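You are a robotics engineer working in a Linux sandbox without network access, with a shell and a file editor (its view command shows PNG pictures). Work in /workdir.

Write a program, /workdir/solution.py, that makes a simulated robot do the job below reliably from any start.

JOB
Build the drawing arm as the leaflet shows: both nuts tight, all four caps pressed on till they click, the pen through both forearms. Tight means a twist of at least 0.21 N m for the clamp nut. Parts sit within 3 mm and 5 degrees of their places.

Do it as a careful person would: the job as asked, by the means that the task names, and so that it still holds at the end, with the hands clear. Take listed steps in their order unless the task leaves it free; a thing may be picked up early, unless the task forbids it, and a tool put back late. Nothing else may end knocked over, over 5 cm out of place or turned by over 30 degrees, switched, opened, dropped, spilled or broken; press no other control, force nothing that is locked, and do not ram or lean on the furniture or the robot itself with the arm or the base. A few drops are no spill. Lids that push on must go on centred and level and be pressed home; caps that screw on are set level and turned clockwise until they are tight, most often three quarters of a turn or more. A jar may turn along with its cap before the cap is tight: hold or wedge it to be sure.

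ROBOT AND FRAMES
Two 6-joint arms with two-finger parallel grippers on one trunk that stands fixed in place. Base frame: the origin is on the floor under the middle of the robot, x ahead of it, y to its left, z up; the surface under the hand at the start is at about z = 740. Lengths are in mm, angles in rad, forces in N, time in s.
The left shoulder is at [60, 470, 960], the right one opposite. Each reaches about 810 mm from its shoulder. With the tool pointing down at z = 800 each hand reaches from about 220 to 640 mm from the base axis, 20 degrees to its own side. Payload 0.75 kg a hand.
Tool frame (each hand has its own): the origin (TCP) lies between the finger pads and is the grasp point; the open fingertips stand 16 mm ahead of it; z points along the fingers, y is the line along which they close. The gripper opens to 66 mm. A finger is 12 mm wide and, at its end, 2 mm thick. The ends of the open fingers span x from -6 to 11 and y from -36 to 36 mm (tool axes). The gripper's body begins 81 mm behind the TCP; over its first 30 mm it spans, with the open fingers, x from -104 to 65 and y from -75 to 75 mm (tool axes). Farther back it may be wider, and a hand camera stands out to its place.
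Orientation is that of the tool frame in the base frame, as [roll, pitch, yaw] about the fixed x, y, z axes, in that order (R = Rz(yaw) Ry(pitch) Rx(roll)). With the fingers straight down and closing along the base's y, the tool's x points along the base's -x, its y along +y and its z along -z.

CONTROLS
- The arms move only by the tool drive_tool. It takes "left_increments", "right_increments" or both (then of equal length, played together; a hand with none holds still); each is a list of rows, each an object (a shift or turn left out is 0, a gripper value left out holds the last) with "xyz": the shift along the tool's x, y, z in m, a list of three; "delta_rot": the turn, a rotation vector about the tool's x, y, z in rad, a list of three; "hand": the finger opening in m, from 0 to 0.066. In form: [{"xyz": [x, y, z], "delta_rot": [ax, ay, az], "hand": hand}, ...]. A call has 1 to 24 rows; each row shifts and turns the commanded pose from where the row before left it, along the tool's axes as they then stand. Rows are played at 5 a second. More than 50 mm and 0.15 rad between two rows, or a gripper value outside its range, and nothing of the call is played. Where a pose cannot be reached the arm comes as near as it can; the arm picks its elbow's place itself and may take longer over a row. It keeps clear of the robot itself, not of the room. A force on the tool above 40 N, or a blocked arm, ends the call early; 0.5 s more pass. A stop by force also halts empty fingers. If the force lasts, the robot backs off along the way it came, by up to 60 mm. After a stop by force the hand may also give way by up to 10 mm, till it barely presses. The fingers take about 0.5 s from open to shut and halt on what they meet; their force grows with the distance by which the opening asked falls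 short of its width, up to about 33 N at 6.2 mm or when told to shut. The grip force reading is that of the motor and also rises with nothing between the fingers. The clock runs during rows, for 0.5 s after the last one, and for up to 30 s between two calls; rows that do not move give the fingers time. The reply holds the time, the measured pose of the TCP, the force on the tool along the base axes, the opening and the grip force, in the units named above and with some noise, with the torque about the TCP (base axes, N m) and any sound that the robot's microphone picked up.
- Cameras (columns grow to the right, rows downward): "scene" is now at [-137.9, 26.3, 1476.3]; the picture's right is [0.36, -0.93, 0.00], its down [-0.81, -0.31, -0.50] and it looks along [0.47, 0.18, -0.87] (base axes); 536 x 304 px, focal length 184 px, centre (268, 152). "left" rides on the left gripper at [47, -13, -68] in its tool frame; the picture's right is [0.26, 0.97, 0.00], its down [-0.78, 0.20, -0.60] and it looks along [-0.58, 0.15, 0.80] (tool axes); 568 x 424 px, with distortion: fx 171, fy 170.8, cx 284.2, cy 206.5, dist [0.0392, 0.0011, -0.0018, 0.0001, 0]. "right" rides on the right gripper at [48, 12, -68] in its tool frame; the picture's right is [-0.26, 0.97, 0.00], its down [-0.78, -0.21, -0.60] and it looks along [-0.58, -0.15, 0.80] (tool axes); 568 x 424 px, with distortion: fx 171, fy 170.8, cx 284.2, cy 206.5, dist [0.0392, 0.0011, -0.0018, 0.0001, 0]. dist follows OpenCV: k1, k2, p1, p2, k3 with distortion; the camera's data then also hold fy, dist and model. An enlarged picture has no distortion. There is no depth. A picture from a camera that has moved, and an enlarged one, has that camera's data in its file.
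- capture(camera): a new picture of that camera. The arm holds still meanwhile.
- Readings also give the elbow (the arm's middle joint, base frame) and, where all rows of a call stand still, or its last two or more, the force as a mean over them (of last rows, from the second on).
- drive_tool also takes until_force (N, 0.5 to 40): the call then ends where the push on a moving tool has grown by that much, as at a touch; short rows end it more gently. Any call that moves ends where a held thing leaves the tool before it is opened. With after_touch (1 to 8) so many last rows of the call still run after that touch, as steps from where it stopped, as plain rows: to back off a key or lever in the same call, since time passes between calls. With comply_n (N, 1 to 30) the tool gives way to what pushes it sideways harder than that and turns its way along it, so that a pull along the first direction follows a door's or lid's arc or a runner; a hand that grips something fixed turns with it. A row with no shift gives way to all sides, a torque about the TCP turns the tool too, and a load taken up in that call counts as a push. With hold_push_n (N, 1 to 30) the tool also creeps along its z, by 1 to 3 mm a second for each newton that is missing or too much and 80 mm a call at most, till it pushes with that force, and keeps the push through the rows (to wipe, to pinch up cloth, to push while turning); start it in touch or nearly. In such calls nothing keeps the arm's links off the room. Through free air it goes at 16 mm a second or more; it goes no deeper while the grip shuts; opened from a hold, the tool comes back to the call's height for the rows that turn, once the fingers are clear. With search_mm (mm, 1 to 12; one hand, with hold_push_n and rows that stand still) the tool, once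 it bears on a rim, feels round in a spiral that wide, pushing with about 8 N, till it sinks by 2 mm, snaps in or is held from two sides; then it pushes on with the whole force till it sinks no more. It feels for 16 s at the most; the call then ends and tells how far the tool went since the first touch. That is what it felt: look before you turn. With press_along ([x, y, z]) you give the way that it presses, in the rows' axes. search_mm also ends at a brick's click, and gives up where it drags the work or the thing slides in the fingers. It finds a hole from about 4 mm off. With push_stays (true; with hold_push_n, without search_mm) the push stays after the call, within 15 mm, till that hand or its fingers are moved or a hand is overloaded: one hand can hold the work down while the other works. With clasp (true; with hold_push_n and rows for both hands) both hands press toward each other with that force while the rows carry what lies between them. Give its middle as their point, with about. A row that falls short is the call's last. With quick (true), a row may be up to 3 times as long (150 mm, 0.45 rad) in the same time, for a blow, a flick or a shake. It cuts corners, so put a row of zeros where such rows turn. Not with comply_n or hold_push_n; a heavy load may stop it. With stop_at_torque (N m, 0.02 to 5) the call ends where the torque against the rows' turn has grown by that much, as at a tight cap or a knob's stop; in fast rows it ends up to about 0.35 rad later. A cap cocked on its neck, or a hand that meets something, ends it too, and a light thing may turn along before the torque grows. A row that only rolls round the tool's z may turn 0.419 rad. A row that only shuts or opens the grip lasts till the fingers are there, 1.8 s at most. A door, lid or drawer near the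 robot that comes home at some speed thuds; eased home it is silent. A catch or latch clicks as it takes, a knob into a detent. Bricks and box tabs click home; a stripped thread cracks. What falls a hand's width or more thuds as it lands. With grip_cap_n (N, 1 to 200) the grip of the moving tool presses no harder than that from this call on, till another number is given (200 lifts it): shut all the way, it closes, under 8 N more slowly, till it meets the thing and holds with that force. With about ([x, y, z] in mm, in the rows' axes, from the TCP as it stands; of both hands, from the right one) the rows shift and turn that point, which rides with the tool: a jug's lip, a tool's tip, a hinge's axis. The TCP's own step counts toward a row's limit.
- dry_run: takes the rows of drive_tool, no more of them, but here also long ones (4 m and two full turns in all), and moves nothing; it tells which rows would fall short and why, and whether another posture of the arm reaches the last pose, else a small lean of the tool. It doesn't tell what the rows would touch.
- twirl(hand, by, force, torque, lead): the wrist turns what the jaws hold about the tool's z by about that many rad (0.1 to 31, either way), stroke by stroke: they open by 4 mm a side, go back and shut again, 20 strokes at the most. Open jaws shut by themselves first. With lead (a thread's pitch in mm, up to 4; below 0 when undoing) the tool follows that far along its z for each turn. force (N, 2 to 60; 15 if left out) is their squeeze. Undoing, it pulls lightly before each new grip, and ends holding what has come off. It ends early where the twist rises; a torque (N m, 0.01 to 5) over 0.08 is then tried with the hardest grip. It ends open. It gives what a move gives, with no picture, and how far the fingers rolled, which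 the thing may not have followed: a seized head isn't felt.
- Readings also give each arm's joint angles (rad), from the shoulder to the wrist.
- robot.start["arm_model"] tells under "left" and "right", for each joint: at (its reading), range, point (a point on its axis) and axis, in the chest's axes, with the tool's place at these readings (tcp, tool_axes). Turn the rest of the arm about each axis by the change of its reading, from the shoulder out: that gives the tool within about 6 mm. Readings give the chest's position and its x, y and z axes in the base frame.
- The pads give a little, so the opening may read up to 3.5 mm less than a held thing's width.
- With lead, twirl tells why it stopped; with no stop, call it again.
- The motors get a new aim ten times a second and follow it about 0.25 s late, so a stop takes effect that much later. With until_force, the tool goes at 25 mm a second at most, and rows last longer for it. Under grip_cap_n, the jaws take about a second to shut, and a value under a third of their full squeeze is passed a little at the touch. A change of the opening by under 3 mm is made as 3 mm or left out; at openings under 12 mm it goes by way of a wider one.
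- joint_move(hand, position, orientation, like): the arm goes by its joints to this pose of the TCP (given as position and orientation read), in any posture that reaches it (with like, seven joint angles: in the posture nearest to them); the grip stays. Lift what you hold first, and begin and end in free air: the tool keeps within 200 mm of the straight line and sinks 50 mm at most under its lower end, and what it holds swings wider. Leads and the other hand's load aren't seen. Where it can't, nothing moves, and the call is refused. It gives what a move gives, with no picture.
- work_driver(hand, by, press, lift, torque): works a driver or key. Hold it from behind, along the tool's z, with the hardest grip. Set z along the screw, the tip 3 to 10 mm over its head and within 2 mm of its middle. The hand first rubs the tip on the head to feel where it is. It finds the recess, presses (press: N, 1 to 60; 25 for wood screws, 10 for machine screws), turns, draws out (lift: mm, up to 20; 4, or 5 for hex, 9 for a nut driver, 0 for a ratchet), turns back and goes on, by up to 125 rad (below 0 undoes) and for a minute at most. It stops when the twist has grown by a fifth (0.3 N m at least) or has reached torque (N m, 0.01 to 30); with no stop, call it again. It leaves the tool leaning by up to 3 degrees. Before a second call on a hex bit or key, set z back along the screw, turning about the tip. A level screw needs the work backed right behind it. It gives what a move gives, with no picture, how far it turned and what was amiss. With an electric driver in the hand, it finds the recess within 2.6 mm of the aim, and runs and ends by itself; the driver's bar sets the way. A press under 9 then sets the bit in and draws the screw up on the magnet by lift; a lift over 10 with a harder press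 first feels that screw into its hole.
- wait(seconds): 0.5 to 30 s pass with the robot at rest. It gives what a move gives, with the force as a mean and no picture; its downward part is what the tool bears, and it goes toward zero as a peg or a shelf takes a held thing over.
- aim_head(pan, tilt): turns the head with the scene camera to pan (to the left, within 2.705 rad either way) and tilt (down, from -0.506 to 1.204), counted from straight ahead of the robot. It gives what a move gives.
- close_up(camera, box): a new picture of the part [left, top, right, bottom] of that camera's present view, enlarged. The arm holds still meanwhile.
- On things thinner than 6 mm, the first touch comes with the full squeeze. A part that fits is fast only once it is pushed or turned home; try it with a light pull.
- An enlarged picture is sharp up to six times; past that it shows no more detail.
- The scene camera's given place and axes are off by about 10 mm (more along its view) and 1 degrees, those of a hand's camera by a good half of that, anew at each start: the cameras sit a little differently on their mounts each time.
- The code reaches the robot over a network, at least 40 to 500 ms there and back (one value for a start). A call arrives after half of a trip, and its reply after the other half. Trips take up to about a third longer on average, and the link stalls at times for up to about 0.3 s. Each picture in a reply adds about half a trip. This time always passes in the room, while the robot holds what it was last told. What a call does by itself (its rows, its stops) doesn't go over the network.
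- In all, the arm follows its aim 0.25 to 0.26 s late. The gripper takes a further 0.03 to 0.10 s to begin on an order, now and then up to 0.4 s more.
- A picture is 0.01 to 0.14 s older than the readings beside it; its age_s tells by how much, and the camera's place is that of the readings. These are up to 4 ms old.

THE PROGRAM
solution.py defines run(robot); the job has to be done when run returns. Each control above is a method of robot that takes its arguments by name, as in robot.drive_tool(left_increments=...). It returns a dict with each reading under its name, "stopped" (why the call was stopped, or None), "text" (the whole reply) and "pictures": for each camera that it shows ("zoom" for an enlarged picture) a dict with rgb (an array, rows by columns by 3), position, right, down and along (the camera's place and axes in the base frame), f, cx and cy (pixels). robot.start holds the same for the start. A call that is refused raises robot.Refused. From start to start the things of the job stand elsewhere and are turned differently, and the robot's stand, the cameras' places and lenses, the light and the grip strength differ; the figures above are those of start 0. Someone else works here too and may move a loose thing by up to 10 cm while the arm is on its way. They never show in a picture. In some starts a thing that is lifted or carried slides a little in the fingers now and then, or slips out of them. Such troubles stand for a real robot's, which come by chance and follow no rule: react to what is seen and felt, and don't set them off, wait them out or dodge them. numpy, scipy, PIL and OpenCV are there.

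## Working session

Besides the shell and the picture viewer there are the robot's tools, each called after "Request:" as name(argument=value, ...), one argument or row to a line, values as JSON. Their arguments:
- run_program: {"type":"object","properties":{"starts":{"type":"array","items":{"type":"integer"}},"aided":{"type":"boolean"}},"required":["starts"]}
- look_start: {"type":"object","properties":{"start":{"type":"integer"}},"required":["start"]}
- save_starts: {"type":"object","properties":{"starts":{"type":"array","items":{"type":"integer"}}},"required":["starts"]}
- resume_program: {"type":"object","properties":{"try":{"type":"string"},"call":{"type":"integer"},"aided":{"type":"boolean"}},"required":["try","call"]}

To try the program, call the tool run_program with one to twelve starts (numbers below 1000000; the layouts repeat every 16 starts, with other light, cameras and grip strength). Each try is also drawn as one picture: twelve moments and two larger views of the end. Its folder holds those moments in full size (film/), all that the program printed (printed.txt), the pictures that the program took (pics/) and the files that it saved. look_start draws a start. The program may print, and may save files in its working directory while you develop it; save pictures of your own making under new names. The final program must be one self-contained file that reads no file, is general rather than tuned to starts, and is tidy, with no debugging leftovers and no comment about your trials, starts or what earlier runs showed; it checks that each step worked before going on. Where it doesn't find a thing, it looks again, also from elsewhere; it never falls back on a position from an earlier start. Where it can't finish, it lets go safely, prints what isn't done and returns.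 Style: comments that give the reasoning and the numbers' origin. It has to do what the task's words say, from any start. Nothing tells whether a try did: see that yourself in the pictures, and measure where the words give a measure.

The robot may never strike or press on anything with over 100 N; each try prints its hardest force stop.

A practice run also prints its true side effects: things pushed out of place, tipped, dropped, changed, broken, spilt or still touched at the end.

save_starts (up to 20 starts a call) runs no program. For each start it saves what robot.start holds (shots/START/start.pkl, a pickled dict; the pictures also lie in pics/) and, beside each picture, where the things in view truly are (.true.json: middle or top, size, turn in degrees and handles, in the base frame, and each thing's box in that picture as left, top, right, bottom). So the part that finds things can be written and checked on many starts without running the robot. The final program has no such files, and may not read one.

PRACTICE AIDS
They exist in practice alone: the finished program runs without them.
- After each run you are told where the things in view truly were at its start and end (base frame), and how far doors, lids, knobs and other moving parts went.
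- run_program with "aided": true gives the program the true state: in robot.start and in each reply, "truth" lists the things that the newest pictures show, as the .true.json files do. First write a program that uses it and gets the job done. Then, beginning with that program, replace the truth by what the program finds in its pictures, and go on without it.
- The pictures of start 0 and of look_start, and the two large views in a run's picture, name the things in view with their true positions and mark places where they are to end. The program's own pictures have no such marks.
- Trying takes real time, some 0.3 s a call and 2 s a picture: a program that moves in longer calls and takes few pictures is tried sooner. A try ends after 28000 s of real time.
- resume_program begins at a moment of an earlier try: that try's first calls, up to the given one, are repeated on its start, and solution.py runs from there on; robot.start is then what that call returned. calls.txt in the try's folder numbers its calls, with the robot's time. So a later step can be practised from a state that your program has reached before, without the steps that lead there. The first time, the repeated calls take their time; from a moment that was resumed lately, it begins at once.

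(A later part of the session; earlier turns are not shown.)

```bash
cd /workdir && cat src/i_build.py
```

```text
# ----------------------------------------------------------------------------------------------
# Building: the leaflet's steps, and how each part is brought to its seat.
# ----------------------------------------------------------------------------------------------

CAPS = (SHAFT_CAP, ELBOW_CAP)
PITCH = 1.25   # of the studs' thread, from how far a nut sinks in a turn
TIGHT = 0.3    # N m; the job asks for 0.21
STROKE = 5.8   # rad, nearly all that the last joint has


class Step:
    """One part's place: its pose on the part that carries it (None: the base).

    entry: how high over that place the two first meet. home: how high the part stops when merely let down.
    """

    def __init__(self, name, kind, carrier, pose, entry, home=0.0):
        self.name, self.kind, self.carrier, self.pose, self.entry, self.home = name, kind, carrier, pose, entry, home
        self.part = None


def leaflet():
    """The steps in the leaflet's order. Heights follow from the parts' sizes."""
    sides = (('left', 1), ('right', -1))
    servos = [Step(f'{name} servo', SERVO, None, flat(*POCKET * [1, k], 10), 12) for name, k in sides]
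    slate = Step('slate', SLATE, None, flat(SLATE_X, 0, 10, np.pi / 2), 4)
    bar = Step('clamp bar', BAR, None, flat(STUD[0], 0, 46, np.pi / 2), 23)
    nuts = [Step(f'{name} nut', NUT, None, flat(*STUD * [1, k], 54), 15, 7.5) for name, k in sides]
    left, right = uppers = [Step(f'{name} upper arm', UPPER_ARM, servo, flat(SHAFT_X, 0, 38, k * rad(135)), 22)
                            for (name, k), servo in zip(sides, servos)]
    shaft_caps = [Step(f'{name} shaft cap', SHAFT_CAP, servo, flat(SHAFT_X, 0, 52), 8, 2.5) for (name, _), servo in zip(sides, servos)]
    layers = [Step('right ring', RING, right, flat(UPPER, 0, 8), 28), Step('footed forearm', FOOTED, left, flat(UPPER, 0, 8), 28),
              Step('left ring', RING, left, flat(UPPER, 0, 18), 18), Step('plain forearm', PLAIN, right, flat(UPPER, 0, 18), 18)]
    elbow_caps = [Step(f'{name} elbow cap', ELBOW_CAP, upper, flat(UPPER, 0, 28), 8, 2.5) for (name, _), upper in zip(sides, uppers)]
    pen = Step('pen', PEN, layers[3], flat(FORE, 0, -50), 60)
    return servos + [slate, bar] + nuts + uppers + shaft_caps + layers + elbow_caps + [pen]


class Builder(Bench):
    def __init__(self, robot):
        super().__init__(robot)
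        self.steps = leaflet()
        self.done = set()
        self.tasks = [('bring the base within reach', self.bring_base_near, None)]
        nuts = [step for step in self.steps if step.kind is NUT]
        for step in self.steps:
            self.tasks.append((f'fit the {step.name}', self.fit_part, step))
            if step in nuts:
                self.tasks.append((f'run the {step.name} down', self.run_down, step))
            if step is nuts[-1]:  # both are down before either is tightened, so that the bar lies level
                self.tasks += [(f'tighten the {nut.name}', self.tighten, nut) for nut in nuts[::-1]]

    def built(self, kind):
        return [step.part for step in self.steps if step.kind is kind and step.part]

    def unseat(self, step):
        step.part.seated, step.part = False, None
        self.done -= {name for name, _, other in self.tasks if other is step}

    def seat(self, step):
        """Where a step's part belongs, as things stand: straight under the point where it enters."""
        pose = (step.carrier.part.pose if step.carrier else self.world.base) @ step.pose
        place, yaw = at(pose, step.entry * Z) - step.entry * Z, yaw_of(pose)
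        if step.kind in (FOOTED, PLAIN):
            # The forearms meet where the circles round the two elbows cross, on the slate's side.
            left, right = (at(upper.pose, [UPPER, 0, 18]) for upper in self.built(UPPER_ARM))
            meeting = (left + right) / 2 + cross(Z, unit(left - right)) * math.sqrt(FORE ** 2 - norm(left - right) ** 2 / 4)
            yaw = angle_about(Z, X, meeting - place)
        # An upper arm droops by a degree or two on its shaft, and its pin leans with it.
        lean = 0.6 * cross(Z, pose[:3, 2]) * (step.carrier is not None and step.carrier.kind is UPPER_ARM)
        return frame(place) @ turn(lean) @ turn(Z * yaw)

    # ------------------------------------------------------------------------------ making room

    def bring_base_near(self, _):
        """Slides the base to where both hands reach all of it, as far as the mat and the stands allow."""
        world, (x, y) = self.world, self.world.mat[:2, 3]
        goal = flat(np.clip(402, x - 120, x), np.clip(0, y - 85, y + 87), MAT, yaw_of(world.mat))
        way = [moved(world.base, gap(world.base, goal) * share) for share in np.linspace(0, 1, 9)]

        def swept(points, margin):
            return np.any([(np.abs(at(inv(pose), points)[:, :2]) < np.array([117.5, 100]) + margin + 12).all(1) for pose in way], 0)

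        for part in world.loose():
            if not part.kind.stand and swept(at(part.pose, part.shape.corners), 0).any():
                move = self.fetch(part, lambda: plan_stopover(self.arms, world, part, [], swept)[1])
                self.put_down(move.arm, move.put.pose, move.put.opening)
        self.drag_base(goal)

    def drag_base(self, goal):
        """Grips the base across a pocket and slides it slowly."""
        world, choices = self.world, []
        for arm, lean, yaw in itertools.product(self.arms, rad(np.arange(-45, 46, 5)), (0, np.pi)):
            hold = flat(POCKET[0] - 12, arm.sign * POCKET[1], 18, yaw) @ turn(Y * lean) @ DOWN @ frame(-PAD)
            choices.append((stance_cost(arm, world.base @ hold) + stance_cost(arm, goal @ hold), arm, hold))
        cost, arm, hold = min(choices, key=score_of)
        if cost == np.inf:
            raise Trouble('the base is out of reach')
        self.travel(arm, shift(z=60) @ world.base @ hold, opening=42, rest=2)
        self.measure_base(arm, 20)
        arm.settle(shift(z=16) @ world.base @ hold, 1.5)
        arm.sink(shift(z=16) @ world.base @ hold, 16, step=4, rest=1)
        arm.grip(0)
        arm.glide(goal @ hold, step=5, rest=2)
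        pose = arm.pose @ inv(hold)
        world.move_base(flat(*pose[:2, 3], MAT, yaw_of(pose)))
        arm.grip(42)
        self.lift(arm, 60)
        self.measure_base(arm, 20)

    def measure_base(self, arm, doubt):
        view = arm.look(at(self.world.base, [POCKET[0], 0, 20])[None], 80)
        blockers = [(part.shape, part.pose, 1.0) for part in self.world.parts]
        pose = slide(view, BASE, self.world.base, doubt, blockers)[1]
        pose, share, _ = fit([(view, BASE, np.eye(4), blockers)], pose, (10, 10, 0.7, 0.003, 0.003, 0.1), (16, 12, 8, 4, 3))
        note('base', view, [(BASE, pose, blockers)], share, gap(self.world.base, pose))
        if share < 0.5:
            raise Trouble('the base is not where it was')
        self.world.move_base(flat(*pose[:2, 3], MAT, yaw_of(pose)))

    # ------------------------------------------------------------------------------ fetching

    def fetch(self, part, plan, needless=lambda: False):
        """Looks at a part, plans with what the look showed, and picks it up. Returns the move."""
        move = plan()
        for _ in range(4):
            # Where the far view allows no plan, a close one may.
            arm, tool = (move.arm, move.take.tool) if move else self.vantage(part)
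            before = part.pose
            sharp = self.inspect(arm, part, tool)
            if sharp and needless():
                return None
            move = plan()
            if move and sharp and move.arm is arm and norm(at(before, part.kind.middle) - part.middle) < 25:
                self.pick(part, move)
                return move
        raise Trouble(f'no way was found to take the {part.kind.name}')

    def vantage(self, part):
        """An arm and a pose of its hand to look at a part from."""
        poses = [frame(part.middle + 25 * Z) @ turn(Z * yaw) @ turn(Y * lean) @ DOWN
                 for yaw in np.arange(12) * np.pi / 6 for lean in (-0.8, -0.4, 0, 0.4, 0.7)]
        return min(itertools.product(self.arms, poses), key=lambda choice: min(stance_cost(*choice), 9 + choice[0].strain(choice[1])))

    def plan_for(self, step, part):
        """The next move for a part: straight to its seat, or to a stopover where that is much the easier."""
        seats = [self.seat(step)]
        move = plan_carry(self.arms, Terrain(self.world, part), part, seats)
        if move is None or move.cost > 2.0:
            cost, stopover = plan_stopover(self.arms, self.world, part, seats)
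            if stopover and (move is None or cost - stopover.cost < move.put.cost + move.grasp.cost - 0.5):
                return stopover._replace(final=False)
        return move

    def choose(self, step):
        """Of the loose parts of a kind, one that is in the way at the seat, or else the one on the seat's side."""
        if not any(part.kind is step.kind for part in self.world.loose()):
            self.search(step.kind)
        place = self.seat(step)[:3, 3]
        side = np.sign(at(inv(self.world.base), place)[1])
        return max((part for part in self.world.loose() if part.kind is step.kind),
                   key=lambda part: side * part.middle[1] + 2000 * (norm((part.middle - place)[:2]) < part.kind.radius + 10))

    def search(self, kind):
        """Looks with the hands' cameras for a part that the head's camera has not found, round the base first."""
        world = self.world
        for x, y in [(60, 70), (60, -70), (-90, 90), (-90, -90), (170, 70), (170, -70),
                     (100, 290), (-110, 290), (100, -290), (-110, -290), (-20, 480), (-20, -480)]:
            spot = Part(kind, world.base @ shift(x, y, 70))
            arm, tool = self.vantage(spot)
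            self.travel(arm, arm.raised(tool, MAT + 170), opening=66, rest=2)
            view = arm.look(spot.middle[None] * [1, 1, 0] + MAT * Z, 120)
            found = [recognise(view, world, kind, poses)
                     for poses in (guesses(view, world, kind, pixel, point) for pixel, point in patches(view, world, kind))]
            found = [(score, pose) for score, pose in found if score > 0.65 and self.unclaimed(at(pose, kind.middle), spot)]
            note('search', view, [(kind.shape, pose) for _, pose in found], kind.name, [score for score, _ in found])
            if found:
                return world.parts.append(Part(kind, max(found, key=score_of)[1]))
        raise Trouble(f'no {kind.name} is to be seen')

    def fit_part(self, step):
        part = self.choose(step)
        for _ in range(5):
            # A cap is on only once it has clicked; any other part that is found in its place may stay.
            move = self.fetch(part, lambda: self.plan_for(step, part), lambda: step.kind not in CAPS and self.in_place(step, part))
            if move:
                say('move', move.arm.side, move.final, round(move.cost, 2), 'lean', np.degrees(np.arcsin(move.put.tool[2, 0])), move.grasp.middle, move.take.opening, move.put.opening)
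                if not move.final:
                    self.put_down(move.arm, move.put.pose, move.put.opening)
                    continue
                self.assemble(step, move)
            part.seated, step.part = True, part
            return
        raise Trouble(f'the {part.kind.name} could not be turned the right way')

    # ------------------------------------------------------------------------------ fitting together

    def measure_seat(self, arm, step, views):
        """Fits the base, then the part that carries the seat, each turning about the seat so that it is found best."""
        world, pivot = self.world, frame(self.seat(step)[:3, 3] + step.entry * Z)
        load = [(arm.load[0].shape, views[0].tool @ arm.load[1], 1.0)] if arm.load else []
        held = (arm.load or [])[:1]
        blockers = load + [(part.shape, part.pose, 1.0) for part in world.parts
                           if part not in held and norm(part.middle - pivot[:3, 3]) < 170]
        start = slide(views[0], BASE, world.base, 8, blockers)[1]
        offset = inv(pivot) @ world.base
        pose, share, _ = fit([(view, BASE, offset, blockers) for view in views], start @ inv(offset), (3, 3, 0.7, 0.004, 0.004, 0.05))
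        pose = pose @ offset
        note('seat-base', views[0], [(BASE, pose, blockers)], share, gap(world.base, pose))
        if share < 0.5:
            raise Trouble('the base is not where it was')
        world.move_base(pose)
        if step.carrier:
            part = step.carrier.part
            blockers, offset = load + world.blockers(part.middle, part, *held), inv(pivot) @ part.pose
            start = slide(views[0], part.shape, part.pose, 5, blockers)[1]
            pose, share, _ = fit([(view, part.shape, offset, blockers) for view in views], start @ inv(offset), (2, 2, 0.5, 0.01, 0.01, 0.05))
            note('seat-carrier', views[-1], [(part.shape, pose @ offset, blockers)], share, gap(part.pose, pose @ offset))
            part.pose = pose @ offset

    def aim(self, step, move):
        """Brings the held part near its seat and measures both from there. Returns the tool's pose for seating it."""
        arm = move.arm
        part, seat = arm.load[0], self.seat(step)
        joint = at(seat, [(4 * math.cos(a), 4 * math.sin(a), step.entry - d) for a in np.arange(8) * np.pi / 4 for d in (0, 4, 8)])
        if step.kind in (SERVO, SLATE, BAR):
            joint = at(seat, step.kind.shape.edges[::9, :3] * [1, 1, 0] + step.entry * Z)
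        self.travel(arm, self.viewpoint(arm, self.tool_for(arm, step, move), step.entry + 10, joint), rest=3)
        points = np.vstack([joint, at(arm.pose @ arm.load[1], part.shape.corners)])
        near = np.vstack([joint, at(arm.pose @ arm.load[1], [(0, 0, 0), (0, 0, 12)])])
        views = [arm.look(points, 40), arm.look(near if step.kind not in (SERVO, SLATE, BAR) else points, 11)]
        self.measure_load(arm, views[::-1])
        self.measure_seat(arm, step, views)
        tool = self.tool_for(arm, step, move)
        self.check_room(arm, tool)
        return tool

    def tool_for(self, arm, step, move):
        tools = [self.seat(step) @ alike @ inv(arm.load[1]) for alike in step.kind.alike]
        return min(tools, key=lambda tool: norm(gap(tool, move.put.tool)[3:]))

    def assemble(self, step, move):
        arm = move.arm
        part, snaps = arm.load[0], self.link.count('snap')
        for _ in range(3):
            if self.insert(arm, self.aim(step, move), step.entry, step.home) and (step.kind not in CAPS or self.press(arm, snaps)):
                break
        else:
            raise Trouble(f'the {step.name} does not go on')
        self.release(arm, move.put.opening, 30)
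        view, seat = arm.look(at(part.pose, part.shape.corners), 15), self.seat(step)
        blockers = self.world.blockers(part.middle, part)
        # Once free it may have sunk on, so the fit starts both from where it was let go and from its seat.
        starts = [part.pose, min((seat @ shift(z=step.home * (step.kind is NUT)) @ alike for alike in step.kind.alike),
                                 key=lambda pose: norm(gap(pose, part.pose)[3:]))]
        poses = [refine([view], part.kind, slide(view, part.shape, start, 4, blockers)[1], blockers, 2, 0.03) for start in starts]
        score, part.pose = max(((likeness(view, part.kind, pose, blockers), pose) for pose in poses), key=score_of)
        note('after', view, [(part.shape, part.pose, blockers)], score, part.pose[:3, 3] - seat[:3, 3], np.degrees([tilt_of(part.pose), wrap(yaw_of(part.pose) - yaw_of(seat), 2 * np.pi / part.kind.fold)]), self.link.sounds[-3:] and ' '.join(self.link.sounds[-3:]))
        if step.kind not in CAPS and not (score > 0.5 and self.in_place(step, part)):
            raise Trouble(f'the {step.name} is not in its place')

    def in_place(self, step, part):
        """Whether a part is on its seat, within less than the job's 3 mm and 5 degrees."""
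        seat = self.seat(step)
        off = part.pose[:3, 3] - seat[:3, 3]
        yaw = abs(wrap(yaw_of(part.pose) - yaw_of(seat), 2 * np.pi / step.kind.fold)) * (step.kind.fold < 24)
        # A forearm's far hole has to be near enough to the other's for the pen's cone to draw them together.
        return (norm(off[:2]) < 2.8 and -3 < off[2] < step.home + 2.4 and tilt_of(part.pose) < rad(4.5)
                and yaw < rad(2 if step.kind in (FOOTED, PLAIN) else 4.5))

    def press(self, arm, snaps):
        """Presses the held cap, harder by steps, until it clicks."""
        push, steps = arm.winding(5, arm.load[1][:3, 3]), 0
        while steps < 6 and self.link.count('snap') == snaps:
            arm.nudge([push * k / 3 for k in (1, 2, 3)], rest=2)
            steps += 1
            say('press', steps, arm.pose[:3, 3], self.link.reply[arm.side + '_contact_force'], self.link.count('snap') - snaps)
        arm.nudge([-push * steps * k / 2 for k in (1, 2)])
        return self.link.count('snap') > snaps

    # ------------------------------------------------------------------------------ the nuts

    def over_nut(self, arm, nut):
        """The hand's pose with its axis through a nut, as upright as the arm's reach allows, wound back for a stroke."""
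        middle = at(nut.pose, [0, 0, 9])
        outward = unit((middle - arm.chain.shoulder) * [1, 1, 0])
        for lean in rad(np.arange(0, 25, 0.5)):
            pose = frame(middle) @ turn(cross(outward, Z) * lean) @ DOWN @ shift(z=-12 - 10 * lean)
            if arm.chain.stretch(frame(-arm.offset) @ pose) < STRETCH + 3:
                break
        return arm.pose_at(np.r_[arm.angles_for(pose)[:5], -arm.chain.clockwise * STROKE / 2])

    def measure_nut(self, arm, step):
        """How high a nut is over its seat. The base, which creeps while a nut is turned, is measured too."""
        part = step.part
        self.measure_base(arm, 6)
        view = arm.look(at(part.pose, part.shape.corners), 14)
        blockers = self.world.blockers(part.middle, part)
        starts = [slide(view, part.shape, shift(z=z) @ part.pose, 5)[1] for z in (0, -3)]
        poses = [refine([view], NUT, start, blockers, 4, 0.01, (16, 12, 8, 4, 3)) for start in starts]
        score, pose = max(((likeness(view, NUT, pose, blockers), pose) for pose in poses), key=score_of)
        off = pose[:3, 3] - self.seat(step)[:3, 3]
        note('nut', view, [(part.shape, pose)], score, off, np.degrees(pose[:2, 2]))
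        if score < 0.5 or norm(off[:2]) > 4 or off[2] > 12:
            self.unseat(step)
            raise Trouble(f'the {step.name} is not on its stud')
        part.pose = flat(*pose[:3, 3])
        return off[2]

    def reach_nut(self, step):
        """Brings the nearer hand round a nut, open and centred. Returns the arm and the nut's height."""
        arm = min(self.arms, key=lambda arm: norm(arm.chain.shoulder - step.part.middle))
        tool = self.over_nut(arm, step.part)
        if self.busy is not arm or norm(gap(arm.pose, tool)[:3]) > 8:
            self.travel(arm, shift(z=22) @ tool, opening=42, rest=2)
        height = self.measure_nut(arm, step)
        tool = self.over_nut(arm, step.part)
        miss = at(tool, 12 * Z) - at(arm.pose, 12 * Z)
        say('reach', miss, 'lean', np.degrees(np.arccos(-tool[2, 2])))
        if norm(miss[:2]) > 1.0 or abs(miss[2]) > 2.2 or arm.wrist > 0.2 - STROKE / 2:
            arm.glide(shift(z=7) @ tool, step=5)
            arm.settle(tool, 0.7, 12 * Z)
        return arm, height

    def run_down(self, step):
        """Turns a nut down stroke by stroke, with a light grip that gives where the two axes differ."""
        for _ in range(14):
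            arm, height = self.reach_nut(step)
            arm.grip(0, grip_cap_n=8, rows=6)
            stopped, turned = arm.wind(STROKE, 0.4, 0.1)
            arm.roll(-STROKE / 2 - arm.wrist, opening=42, wait=2, grip_cap_n=200)
            step.part.pose = shift(z=-PITCH * turned / (2 * np.pi)) @ step.part.pose
            if stopped and height - PITCH * turned / (2 * np.pi) < 1.2:
                return
        raise Trouble(f'the {step.name} does not go down')

    def tighten(self, step):
        """Turns a nut slowly with the full grip until it has twice stood still under the twist."""
        arm, height = self.reach_nut(step)
        arm.grip(0)
        stands = 0
        for _ in range(12):
            stopped, turned = arm.wind(0.45, 0.02, TIGHT - np.clip(arm.torque - 0.05, 0, TIGHT - 0.03))
            stands = stands + 1 if stopped else 0
            if stands >= 2 and turned < 0.15:
                break
        for k in range(4):
            arm.roll(0.012, 0.005)
            say('probe', arm.torque, np.degrees(arm.wrist))
            if arm.torque > 0.4:
                break
        arm.roll(-0.02, opening=42, wait=2)
        self.lift(arm, 30)
        if self.measure_nut(arm, step) > 2 or stands < 2:
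            self.done.discard(f'run the {step.name} down')
            raise Trouble(f'the {step.name} is not tight')

    # ------------------------------------------------------------------------------ the whole job

    def undone(self):
        return [task for task in self.tasks if task[0] not in self.done]

    def recover(self):
        """Frees the hand and takes a fresh look at the table."""
        if self.busy:
            self.world.failed.append(self.busy.pose)
            self.free_hand(self.busy)
        self.survey()

    def build(self):
        failures, muddled = collections.Counter(), False
        while self.undone() and max(failures.values(), default=0) < 5:
            name, work, step = self.undone()[0]
            try:
                if muddled:
                    self.recover()
                muddled = False
                say('TASK', name)
                work(step)
                self.done.add(name)
                checkpoint(self, name)
            except Trouble as trouble:
                say('TROUBLE', name + ':', trouble, loud=True)
                failures[name] += 1
                muddled = True
```

```bash
cd /workdir && cat src/a_geom.py src/c_kit.py
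```

```text
import collections
import functools
import itertools
import math

import cv2
import numpy as np
from scipy.optimize import least_squares
from scipy.spatial.transform import Rotation

# ----------------------------------------------------------------------------------------------
# Poses: 4 x 4 matrices, lengths in mm.
# ----------------------------------------------------------------------------------------------

X, Y, Z = np.eye(3)
inv = np.linalg.inv
rad = np.radians


def norm(v):
    return float(np.linalg.norm(v))


def score_of(found):
    return found[0]


def unit(v):
    return v / np.maximum(np.linalg.norm(v, axis=-1, keepdims=True), 1e-12)


def wrap(angle, period=2 * np.pi):
    return (angle + period / 2) % period - period / 2


def frame(place=(0, 0, 0), axes=np.eye(3)):
    pose = np.eye(4)
    pose[:3, :3], pose[:3, 3] = axes, place
    return pose


def shift(x=0.0, y=0.0, z=0.0):
    return frame((x, y, z))


def turn(vector):
    return frame(axes=cv2.Rodrigues(np.asarray(vector, float))[0])


def flat(x, y, z, yaw=0.0):
    """The pose of something that stands level."""
    return shift(x, y, z) @ turn(Z * yaw)


def at(pose, points):
    return np.asarray(points, float) @ pose[:3, :3].T + pose[:3, 3]


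def yaw_of(pose):
    return float(np.arctan2(pose[1, 0] - pose[0, 1], pose[0, 0] + pose[1, 1]))


def tilt_of(pose):
    return float(np.arccos(np.clip(pose[2, 2], -1, 1)))


def twist(pose):
    """A pose as six numbers: its shift and its rotation vector."""
    return np.r_[pose[:3, 3], Rotation.from_matrix(pose[:3, :3]).as_rotvec()]


def untwist(six):
    return frame(six[:3], Rotation.from_rotvec(six[3:]).as_matrix())


def gap(a, b):
    """The shift and the turn, both in the outer axes, that lead from pose a to pose b."""
    return np.r_[b[:3, 3] - a[:3, 3], Rotation.from_matrix(b[:3, :3] @ a[:3, :3].T).as_rotvec()]


def moved(pose, six):
    """The pose after a shift and a turn about its own origin, both given in the outer axes."""
    return frame(pose[:3, 3] + six[:3], turn(six[3:])[:3, :3] @ pose[:3, :3])


def cross(a, b):
    return np.array([a[1] * b[2] - a[2] * b[1], a[2] * b[0] - a[0] * b[2], a[0] * b[1] - a[1] * b[0]])


def angle_about(axis, a, b):
    """The turn about an axis that brings a as near to b as it can."""
    return math.atan2(axis @ cross(a, b), a @ b - (a @ axis) * (b @ axis))


def swing(a, b):
    """The shortest turn that takes direction a to direction b."""
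    axis = np.cross(a, b)
    return turn(unit(axis) * np.arctan2(norm(axis), a @ b))


# ----------------------------------------------------------------------------------------------
# Shapes: solids that hide things, and edges that a camera can see.
# ----------------------------------------------------------------------------------------------

class Shape:
    """A rigid thing made of convex blocks and upright cylinders, in its own frame."""

    def __init__(self, spacing=1.5):
        self.spacing = spacing
        self.blocks, self.cylinders = [], []
        # One row a sample: point, tangent, the normals of the two faces that meet there, rounding.
        self.edges = np.zeros((0, 13))
        self.pieces = []  # the corners of each solid

    def corners(self):
        return np.vstack(self.pieces)

    def _add(self, points, *rest):
        n = len(points)
        columns = [np.broadcast_to(c, (n, 3)) for c in rest[:3]] + [np.full((n, 1), rest[3])]
        self.edges = np.vstack([self.edges, np.hstack([points] + columns)])

    def line(self, a, b, face1, face2, rounding=0.0):
        a, b = np.asarray(a, float), np.asarray(b, float)
        n = max(2, int(round(norm(b - a) / self.spacing)))
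        steps = (np.arange(n)[:, None] + 0.5) / n
        self._add(a + steps * (b - a), unit(b - a), face1, face2, rounding)
        return self

    def rim(self, x, y, z, radius, up=1, hole=False, rounding=0.0):
        n = max(20, int(2 * np.pi * radius / self.spacing))
        angle = np.arange(n) * 2 * np.pi / n
        out = np.c_[np.cos(angle), np.sin(angle), 0 * angle]
        self._add([x, y, z] + radius * out, np.cross(Z, out), up * Z, -out if hole else out, rounding)
        return self

    def box(self, xs, ys, zs, rounding=0.0, pose=np.eye(4), solid=True):
        limits = np.sort(np.array([xs, ys, zs], float), axis=1)
        axes = pose[:3, :3].T
        for k in range(3):
            i, j = (k + 1) % 3, (k + 2) % 3
            for si in (0, 1):
                for sj in (0, 1):
                    ends = np.zeros((2, 3))
                    ends[:, k] = limits[k] + [rounding, -rounding]
                    ends[:, i], ends[:, j] = limits[i, si], limits[j, sj]
                    self.line(*at(pose, ends), axes[i] * (2 * si - 1), axes[j] * (2 * sj - 1), rounding)
        corners = at(pose, np.array(np.meshgrid(*limits)).reshape(3, -1).T)
        if solid:
            normals = np.vstack([axes, -axes])
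            self.blocks.append((normals, (corners @ normals.T).max(0)))
            self.pieces.append(corners)
        return self

    def taper(self, foot, head):
        """A convex solid between two polygons with as many corners each."""
        corners, n = np.vstack([foot, head]).astype(float), len(foot)
        faces = [list(range(n)), list(range(n, 2 * n))] + [[k, (k + 1) % n, n + (k + 1) % n, n + k] for k in range(n)]
        normals = np.array([np.linalg.svd(corners[f] - corners[f].mean(0))[2][2] for f in faces])
        normals *= np.sign(((np.array([corners[f].mean(0) for f in faces]) - corners.mean(0)) * normals).sum(1))[:, None]
        for i, j in itertools.combinations(range(n + 2), 2):
            shared = sorted(set(faces[i]) & set(faces[j]))
            if len(shared) == 2:
                self.line(*corners[shared], normals[i], normals[j])
        self.blocks.append((normals, (corners @ normals.T).max(0)))
        self.pieces.append(corners)
        return self

    def cylinder(self, x, y, radius, z0, z1, rounding=0.0):
        self.cylinders.append((x, y, radius, z0, z1))
        angle = np.arange(12) * np.pi / 6
        ring = np.c_[x + radius * np.cos(angle), y + radius * np.sin(angle)]
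        self.pieces.append(np.vstack([np.c_[ring, np.full(12, z)] for z in (z0, z1)]))
        return self.rim(x, y, z0, radius, -1, rounding=rounding).rim(x, y, z1, radius, rounding=rounding)

    def join(self, other, edges=True):
        self.blocks += other.blocks
        self.cylinders += other.cylinders
        self.pieces += other.pieces
        self.edges = np.vstack([self.edges, other.edges]) if edges else self.edges
        return self

    def holds(self, points, margin):
        """Whether any of the points lies in this shape, grown by the margin."""
        for normals, offsets in self.blocks:
            if (points @ normals.T < offsets + margin).all(1).any():
                return True
        for x, y, radius, z0, z1 in self.cylinders:
            if ((np.hypot(points[:, 0] - x, points[:, 1] - y) < radius + margin)
                    & (points[:, 2] > z0 - margin) & (points[:, 2] < z1 + margin)).any():
                return True
        return False

    def hides(self, points, eye, margin):
        """Which points this shape, grown by the margin, hides from the eye (all in its frame)."""
        way = eye - points
        hidden = np.zeros(len(points), bool)
        with np.errstate(divide='ignore', invalid='ignore'):
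            for normals, offsets in self.blocks:
                rate = way @ normals.T + 1e-12
                t = (offsets + margin - points @ normals.T) / rate
                hidden |= np.where(rate < 0, t, 0).max(1).clip(0) < np.where(rate > 0, t, 1).min(1).clip(None, 1)
            for x, y, radius, z0, z1 in self.cylinders:
                off = points[:, :2] - [x, y]
                a, b = (way[:, :2] ** 2).sum(1) + 1e-12, (off * way[:, :2]).sum(1)
                root = np.sqrt(b * b - a * ((off ** 2).sum(1) - (radius + margin) ** 2))
                ends = np.sort((np.array([z0 - margin, z1 + margin]) - points[:, 2:]) / (way[:, 2:] + 1e-12))
                hidden |= (np.maximum((-b - root) / a, ends[:, 0]).clip(0)
                           < np.minimum((-b + root) / a, ends[:, 1]).clip(None, 1))
        return hidden

    def seen_edges(self, eye):
        """The edge samples that face the eye: points, tangents, and whether each is on the outline."""
        point, tangent, face1, face2 = np.split(self.edges[:, :12], 4, axis=1)
        rounding = self.edges[:, 12:]
        sight = unit(eye - point)
        front1, front2 = (face1 * sight).sum(1) > 0.03, (face2 * sight).sum(1) > 0.03
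        outline = front1 ^ front2
        middle = unit(face1 + face2)
        across = unit(np.cross(tangent, sight))
        flip = np.where((across * middle).sum(1, keepdims=True) < 0, -1, 1)
        # A rounded edge shows where the line of sight grazes it, or else at its middle.
        point = point - rounding * (face1 + face2 - np.where(outline[:, None], across * flip, middle))
        keep = front1 | front2
        points, tangents, outlines = [point[keep]], [(tangent * flip)[keep]], [outline[keep]]
        for x, y, radius, z0, z1 in self.cylinders:
            off = eye[:2] - [x, y]
            n = int((z1 - z0) / self.spacing)
            if norm(off) > radius and n > 1:
                for side in (1, -1):
                    angle = np.arctan2(off[1], off[0]) + side * np.arccos(radius / norm(off))
                    height = z0 + (np.arange(n) + 0.5) / n * (z1 - z0)
                    points.append(np.c_[np.full((n, 2), [x, y] + radius * np.array([np.cos(angle), np.sin(angle)])),
                                        height])
                    tangents.append(np.tile(side * Z, (n, 1)))
                    outlines.append(np.ones(n, bool))
        point, tangent, outline = np.vstack(points), np.vstack(tangents), np.concatenate(outlines)
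        keep = ~self.hides(point, eye, -0.45)
        return point[keep], tangent[keep], outline[keep]
# ----------------------------------------------------------------------------------------------
# The kit. Sizes were measured on close-ups of the parts. A part's frame has z up as it is built
# in, with the origin on its underside, on the axis of the hole that it is put on by.
# The base's frame has its origin under the plate's middle and x toward the studs.
# ----------------------------------------------------------------------------------------------

TABLE, MAT = 740.0, 750.0          # the table's top, and that of the mat which the kit lies on
STUD = np.array([67.0, 57.2])      # the left stud; the right side mirrors the left one
POCKET = np.array([52.7, 30.1])    # the left pocket's middle
SLATE_X = -76.2                    # the middle between the slate's guides
SHAFT_X = -10.0                    # a servo's shaft, from the servo's middle
UPPER, FORE = 65.0, 105.0          # from joint to joint on an upper arm and on a forearm


def base_shape():
    shape = Shape().box((-117.5, 117.5), (-100, 100), (2, 10), 0.8).box((90, 114), (-40, 40), (10, 22), 1.5)
    for side in (1, -1):
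        x, y = STUD * [1, side]
        shape.cylinder(x, y, 7, 10, 45.2).cylinder(x, y, 4, 45.2, 68.1).rim(x, y, 69, 3)
        pocket = shift(*POCKET * [1, side])
        shape.box((-23.4, 23.4), (-13.35, 13.35), (10, 22), 0.3, pocket, solid=False)
        for k in (1, -1):
            shape.line(*at(pocket, [(-20.4, k * 10.4, 22), (20.4, k * 10.4, 22)]), Z, -k * Y)
            shape.line(*at(pocket, [(k * 20.4, -10.4, 22), (k * 20.4, 10.4, 22)]), Z, -k * X)
            shape.join(Shape().box((-23.4, 23.4), (k * 10.4, k * 13.35), (10, 22), 0, pocket), edges=False)
            shape.join(Shape().box((k * 20.4, k * 23.4), (-13.35, 13.35), (10, 22), 0, pocket), edges=False)
            shape.box((SLATE_X + k * 28.8, SLATE_X + k * 33.8), (side * 30.2, side * 50), (10, 14), 0.3)
        shape.box((SLATE_X - 20, SLATE_X + 20), (side * 55.9, side * 60.9), (10, 14), 0.3)
    return shape


def servo_shape():
    def square(half, z):
        return at(flat(SHAFT_X, 0, z, np.pi / 4), [(half, half, 0), (-half, half, 0), (-half, -half, 0), (half, -half, 0)])

    shape = Shape(1).box((-20, 20), (-10, 10), (0, 36), 1)
    shape.join(Shape().cylinder(SHAFT_X, 0, 7.5, 36, 38), edges=False)  # black on black
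    shape.taper(square(3.7, 38), square(3.7, 51.1)).taper(square(3.7, 51.1), square(2.85, 52))
    shape.cylinder(SHAFT_X, 0, 2.85, 52, 59).rim(SHAFT_X, 0, 60, 1.85)
    for z, k in itertools.product((14.3, 25.3), (1, -1)):  # the purple band
        shape.line((-19, k * 10, z), (19, k * 10, z), k * Y, k * Y).line((k * 20, -9, z), (k * 20, 9, z), k * X, k * X)
    return shape


def upper_arm_shape():
    shape = Shape(1).box((-9, 9), (-9, 9), (0, 14), 0.3).box((9, UPPER), (-9, 9), (0, 8), 0.6)
    shape.cylinder(UPPER, 0, 9, 0, 8, 0.5).cylinder(UPPER, 0, 4, 8, 34.8).rim(UPPER, 0, 36, 2.8)
    for k in range(4):
        a, b, inward = at(turn(Z * k * np.pi / 2), [(3.9, -3.9, 14), (3.9, 3.9, 14), -X])
        shape.line(a, b, Z, inward)
    return shape


def forearm_shape(foot):
    shape = Shape(1).box((5, FORE - 8), (-7, 7), (0, 10), 0.8)
    shape.cylinder(0, 0, 9, 0, 10, 0.4).cylinder(FORE, 0, 11, 0, 10, 0.4)
    shape.rim(0, 0, 10, 4.2, hole=True, rounding=0.3).rim(FORE, 0, 10, 6, hole=True, rounding=0.3)
    return shape.cylinder(82.4, 0, 2.4, -40, 0, 0.8) if foot else shape


def cap_shape(radius):
    shape = Shape(1).cylinder(0, 0, radius, 0, 10.8).rim(0, 0, 7.6, radius).rim(0, 0, 0, 3.5, -1, hole=True)
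    shape.pieces[0] = np.vstack([shape.pieces[0], [0, 0, 13]])  # the dome's top
    return shape


def bush_shape(radius, hole, low, high, rounding):
    shape = Shape(1).cylinder(0, 0, radius, low, high, rounding)
    return shape.rim(0, 0, high, hole, hole=True, rounding=rounding).rim(0, 0, low, hole, -1, True, rounding)


def nut_shape():
    return bush_shape(13.95, 4.38, 4, 14, 0).cylinder(0, 0, 9, 0, 4).rim(0, 0, 0, 4.38, -1, hole=True)


def bar_shape():
    shape = Shape(1).box((-70, 70), (-9, 9), (0, 8), 0.4)
    return shape.rim(STUD[1], 0, 8, 4.6, hole=True).rim(-STUD[1], 0, 8, 4.6, hole=True)


def pen_shape():
    shape = Shape(1).cylinder(0, 0, 5.5, 12, 105, 1.0)
    shape.pieces.append(np.zeros((1, 3)))  # the tip
    return shape


BASE = base_shape()
MAT_SHAPE = Shape(6).box((-187, 172), (-430, 430), (-10, 0))  # in the frame of the base as it first stands
LEAFLET = Shape().box((192, 400), (-230, 230), (0, 300)).corners  # in the same frame, with room to spare

# Paints: hue (degrees), saturation and value, each from and to, with the mat's colour scaled to MAT_COLOUR.
MAT_COLOUR = np.array([105.0, 125.0, 140.0])
TEAL, PURPLE, GREEN = (160, 198, 0.43, 1, 0.2, 9), (250, 295, 0.3, 1, 0.15, 9), (105, 155, 0.3, 1, 0.15, 9)
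YELLOW, ORANGE, RED = (40, 62, 0.55, 1, 0.35, 9), (14, 33, 0.55, 1, 0.35, 9), (340, 372, 0.4, 1, 0.2, 9)
BLUE, BLACK, BRASS = (208, 235, 0.5, 1, 0.25, 9), (0, 360, 0, 0.3, 0, 0.43), (30, 62, 0.5, 1, 0.12, 9)
WHITE, GREY = (0, 360, 0, 0.16, 0.6, 9), (0, 360, 0, 0.14, 0.3, 9)

UPRIGHT, OVER = np.eye(4), turn(X * np.pi)
SIDES = [turn(X * np.pi / 2), turn(-X * np.pi / 2)]
ENDS = [turn(Y * np.pi / 2), turn(-Y * np.pi / 2)]


class Kind:
    """What is known about one kind of part.

    rests: the ways it can lie. fold: how many turns about its z look alike (24 for round parts).
    grips: (middle of the pads, line of closing, width, cost). stand: (height it is kept at, the stand's shape).
    marks: (paint, points that show it) to find the part by, where that is not simply its one paint at its middle.
    """

    def __init__(self, name, count, shape, paints, rests, fold, grips, stand=None, marks=()):
        self.name, self.count, self.shape, self.paints = name, count, shape, paints
        self.rests, self.fold, self.grips, self.stand, self.marks = rests, fold, grips, stand, marks
        self.middle = (shape.corners.min(0) + shape.corners.max(0)) / 2
        self.radius = float(np.linalg.norm(shape.corners - self.middle, axis=1).max())
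        self.alike = [turn(Z * 2 * np.pi * k / fold) for k in range(fold)]

    def lying(self, rest, x, y, level, yaw):
        """Its pose when it lies on a level with its middle at x, y."""
        pose = turn(Z * yaw) @ rest
        return frame([*([x, y] - at(pose, self.middle)[:2]), level - at(pose, self.shape.corners)[:, 2].min()]) @ pose


def along(places, height, width, lever=60):
    """Grips across a long part. The farther from its hole, the more a push on it turns the part in the fingers."""
    return [((x, 0, height), Y, width, abs(x) / 60 + max(abs(x) - lever, 0) / 8) for x in places]


FOREARM_GRIPS = along([22, 38, 54], 6, 14, 26) + [((0, 0, 6), turn(Z * a)[:3, 1], 18, abs(a)) for a in (0, -0.2, 0.2, -0.4, 0.4)]


def sleepers(places, length):
    shape = Shape(3)
    for x in places:
        shape.box((x - 5, x + 5), (-length / 2, length / 2), (-8, -0.5))
    return 8.0, shape


SERVO = Kind('servo', 2, servo_shape(), [PURPLE, BLACK, BRASS], [UPRIGHT] + SIDES + ENDS, 1,
             along([0, 8], 20, 20) + [((0, 0, 20), X, 40, 0.2), ((0, 0, 27), X, 40, 0.4), ((0, 0, 27), Y, 20, 0.4), ((8, 0, 27), Y, 20, 0.5)],
             marks=[(BRASS, [(SHAFT_X, 0, z) for z in (43, 47, 51, 55)]),
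                    (PURPLE, [(k * x, k * y, 20) for x, y in ((20, 0), (10, 10), (-10, 10)) for k in (1, -1)])])
SLATE = Kind('slate', 1, Shape().box((-55, 55), (-28, 28), (0, 6), 0.6), [WHITE], [UPRIGHT], 2,
             along([0, -12, 12], 5.5, 56), sleepers((-35, 35), 68))
BAR = Kind('clamp bar', 1, bar_shape(), [GREY], [UPRIGHT], 2, along([0, -15, 15, -44, 44], 5.5, 18, 30), sleepers((-30, 30), 32))
NUT = Kind('nut', 2, nut_shape(), [PURPLE], [UPRIGHT, OVER, SIDES[0]], 24, [((0, 0, 7.5), Y, 28, 0)])
UPPER_ARM = Kind('upper arm', 2, upper_arm_shape(), [YELLOW], [UPRIGHT, turn(Y * 0.33) @ OVER] + SIDES, 1,
                 along([0], 7, 18) + along([18, 32, 46], 5.5, 18, 18) + [((UPPER, 0, 25), X, 8, 4.5)])
SHAFT_CAP = Kind('shaft cap', 2, cap_shape(9), [GREEN], [UPRIGHT, OVER, SIDES[0]], 24, [((0, 0, 6.5), Y, 18, 0)])
RING = Kind('ring', 2, bush_shape(9, 4.2, 0, 10, 0.4), [WHITE], [UPRIGHT, SIDES[0]], 24, [((0, 0, 5.5), Y, 18, 0)])
FOOTED = Kind('footed forearm', 1, forearm_shape(True), [BLUE], [UPRIGHT, OVER] + SIDES, 1,
              FOREARM_GRIPS + [((82.4, 0, -22), X, 4.8, 4.5)],
              (40.0, Shape(3).cylinder(0, 0, 8, -40, -0.5).cylinder(0, 0, 3.5, -0.5, 10)))
PLAIN = Kind('plain forearm', 1, forearm_shape(False), [ORANGE], [UPRIGHT], 1,
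             FOREARM_GRIPS, sleepers((23, 83), 32))
ELBOW_CAP = Kind('elbow cap', 2, cap_shape(7.5), [RED], [UPRIGHT, OVER, SIDES[0]], 24, [((0, 0, 6.5), Y, 15, 0)])
PEN = Kind('pen', 1, pen_shape(), [GREEN], [UPRIGHT, SIDES[0]], 24, [((0, 0, 88), Y, 11, 0), ((0, 0, 76), Y, 11, 0.3)],
           (0.0, Shape(3).box((-17, 17), (-17, 17), (0, 36))), [(GREEN, [(0, 0, z) for z in (45, 70, 95)])])
STAND_DEPTH = {FOOTED: 10.5, PEN: 36.0}  # these two stay upright only on their stands, which they go into this deep
KINDS = [SERVO, SLATE, BAR, NUT, UPPER_ARM, SHAFT_CAP, RING, FOOTED, PLAIN, ELBOW_CAP, PEN]


@functools.lru_cache(None)
def fingers_shape(opening):
    """Both fingers in the tool's frame: a wedge at the tip, and a thicker root behind it."""
    shape = Shape(2)
    for side in (1, -1):
        def section(z, x0, x1, thickness):
            inner, outer = side * (opening / 2 + 0.2), side * (opening / 2 + 0.2 + thickness)
            return [(x0, inner, z), (x1, inner, z), (x1, outer, z), (x0, outer, z)]
        shape.taper(section(16, -1.6, 8.2, 2.5), section(-35, -11.3, 21.2, 13.7))
        shape.taper(section(-35, -11.3, 27, 15), section(-55, -16, 31, 20))
        shape.taper(section(-55, -16, 31, 20), section(-81, -20, 22, 20))
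    return shape


# The gripper's body within the bounds that the robot's description gives: the fingers' rail, the
# bracket on the -x side, and the hand's camera on its stalk.
PALM_BOXES = [((-25, 25), (-79, 79), (-115, -81)), ((-104, -25), (-26, 26), (-150, -83)),
              ((25, 64), (-26, 26), (-95, -58)), ((-45, 45), (-45, 45), (-230, -115))]
PALM = functools.reduce(lambda shape, box: shape.box(*box), PALM_BOXES, Shape(5))
PALM_POINTS = np.array([point for box in PALM_BOXES
                        for point in itertools.product(*(np.linspace(a, b, int((b - a) / 14) + 2) for a, b in box))
                        if any(value in ends for value, ends in zip(point, box))])
PAD = np.array([3.4, 0, 12])  # the point of the pads that a part is gripped at
```

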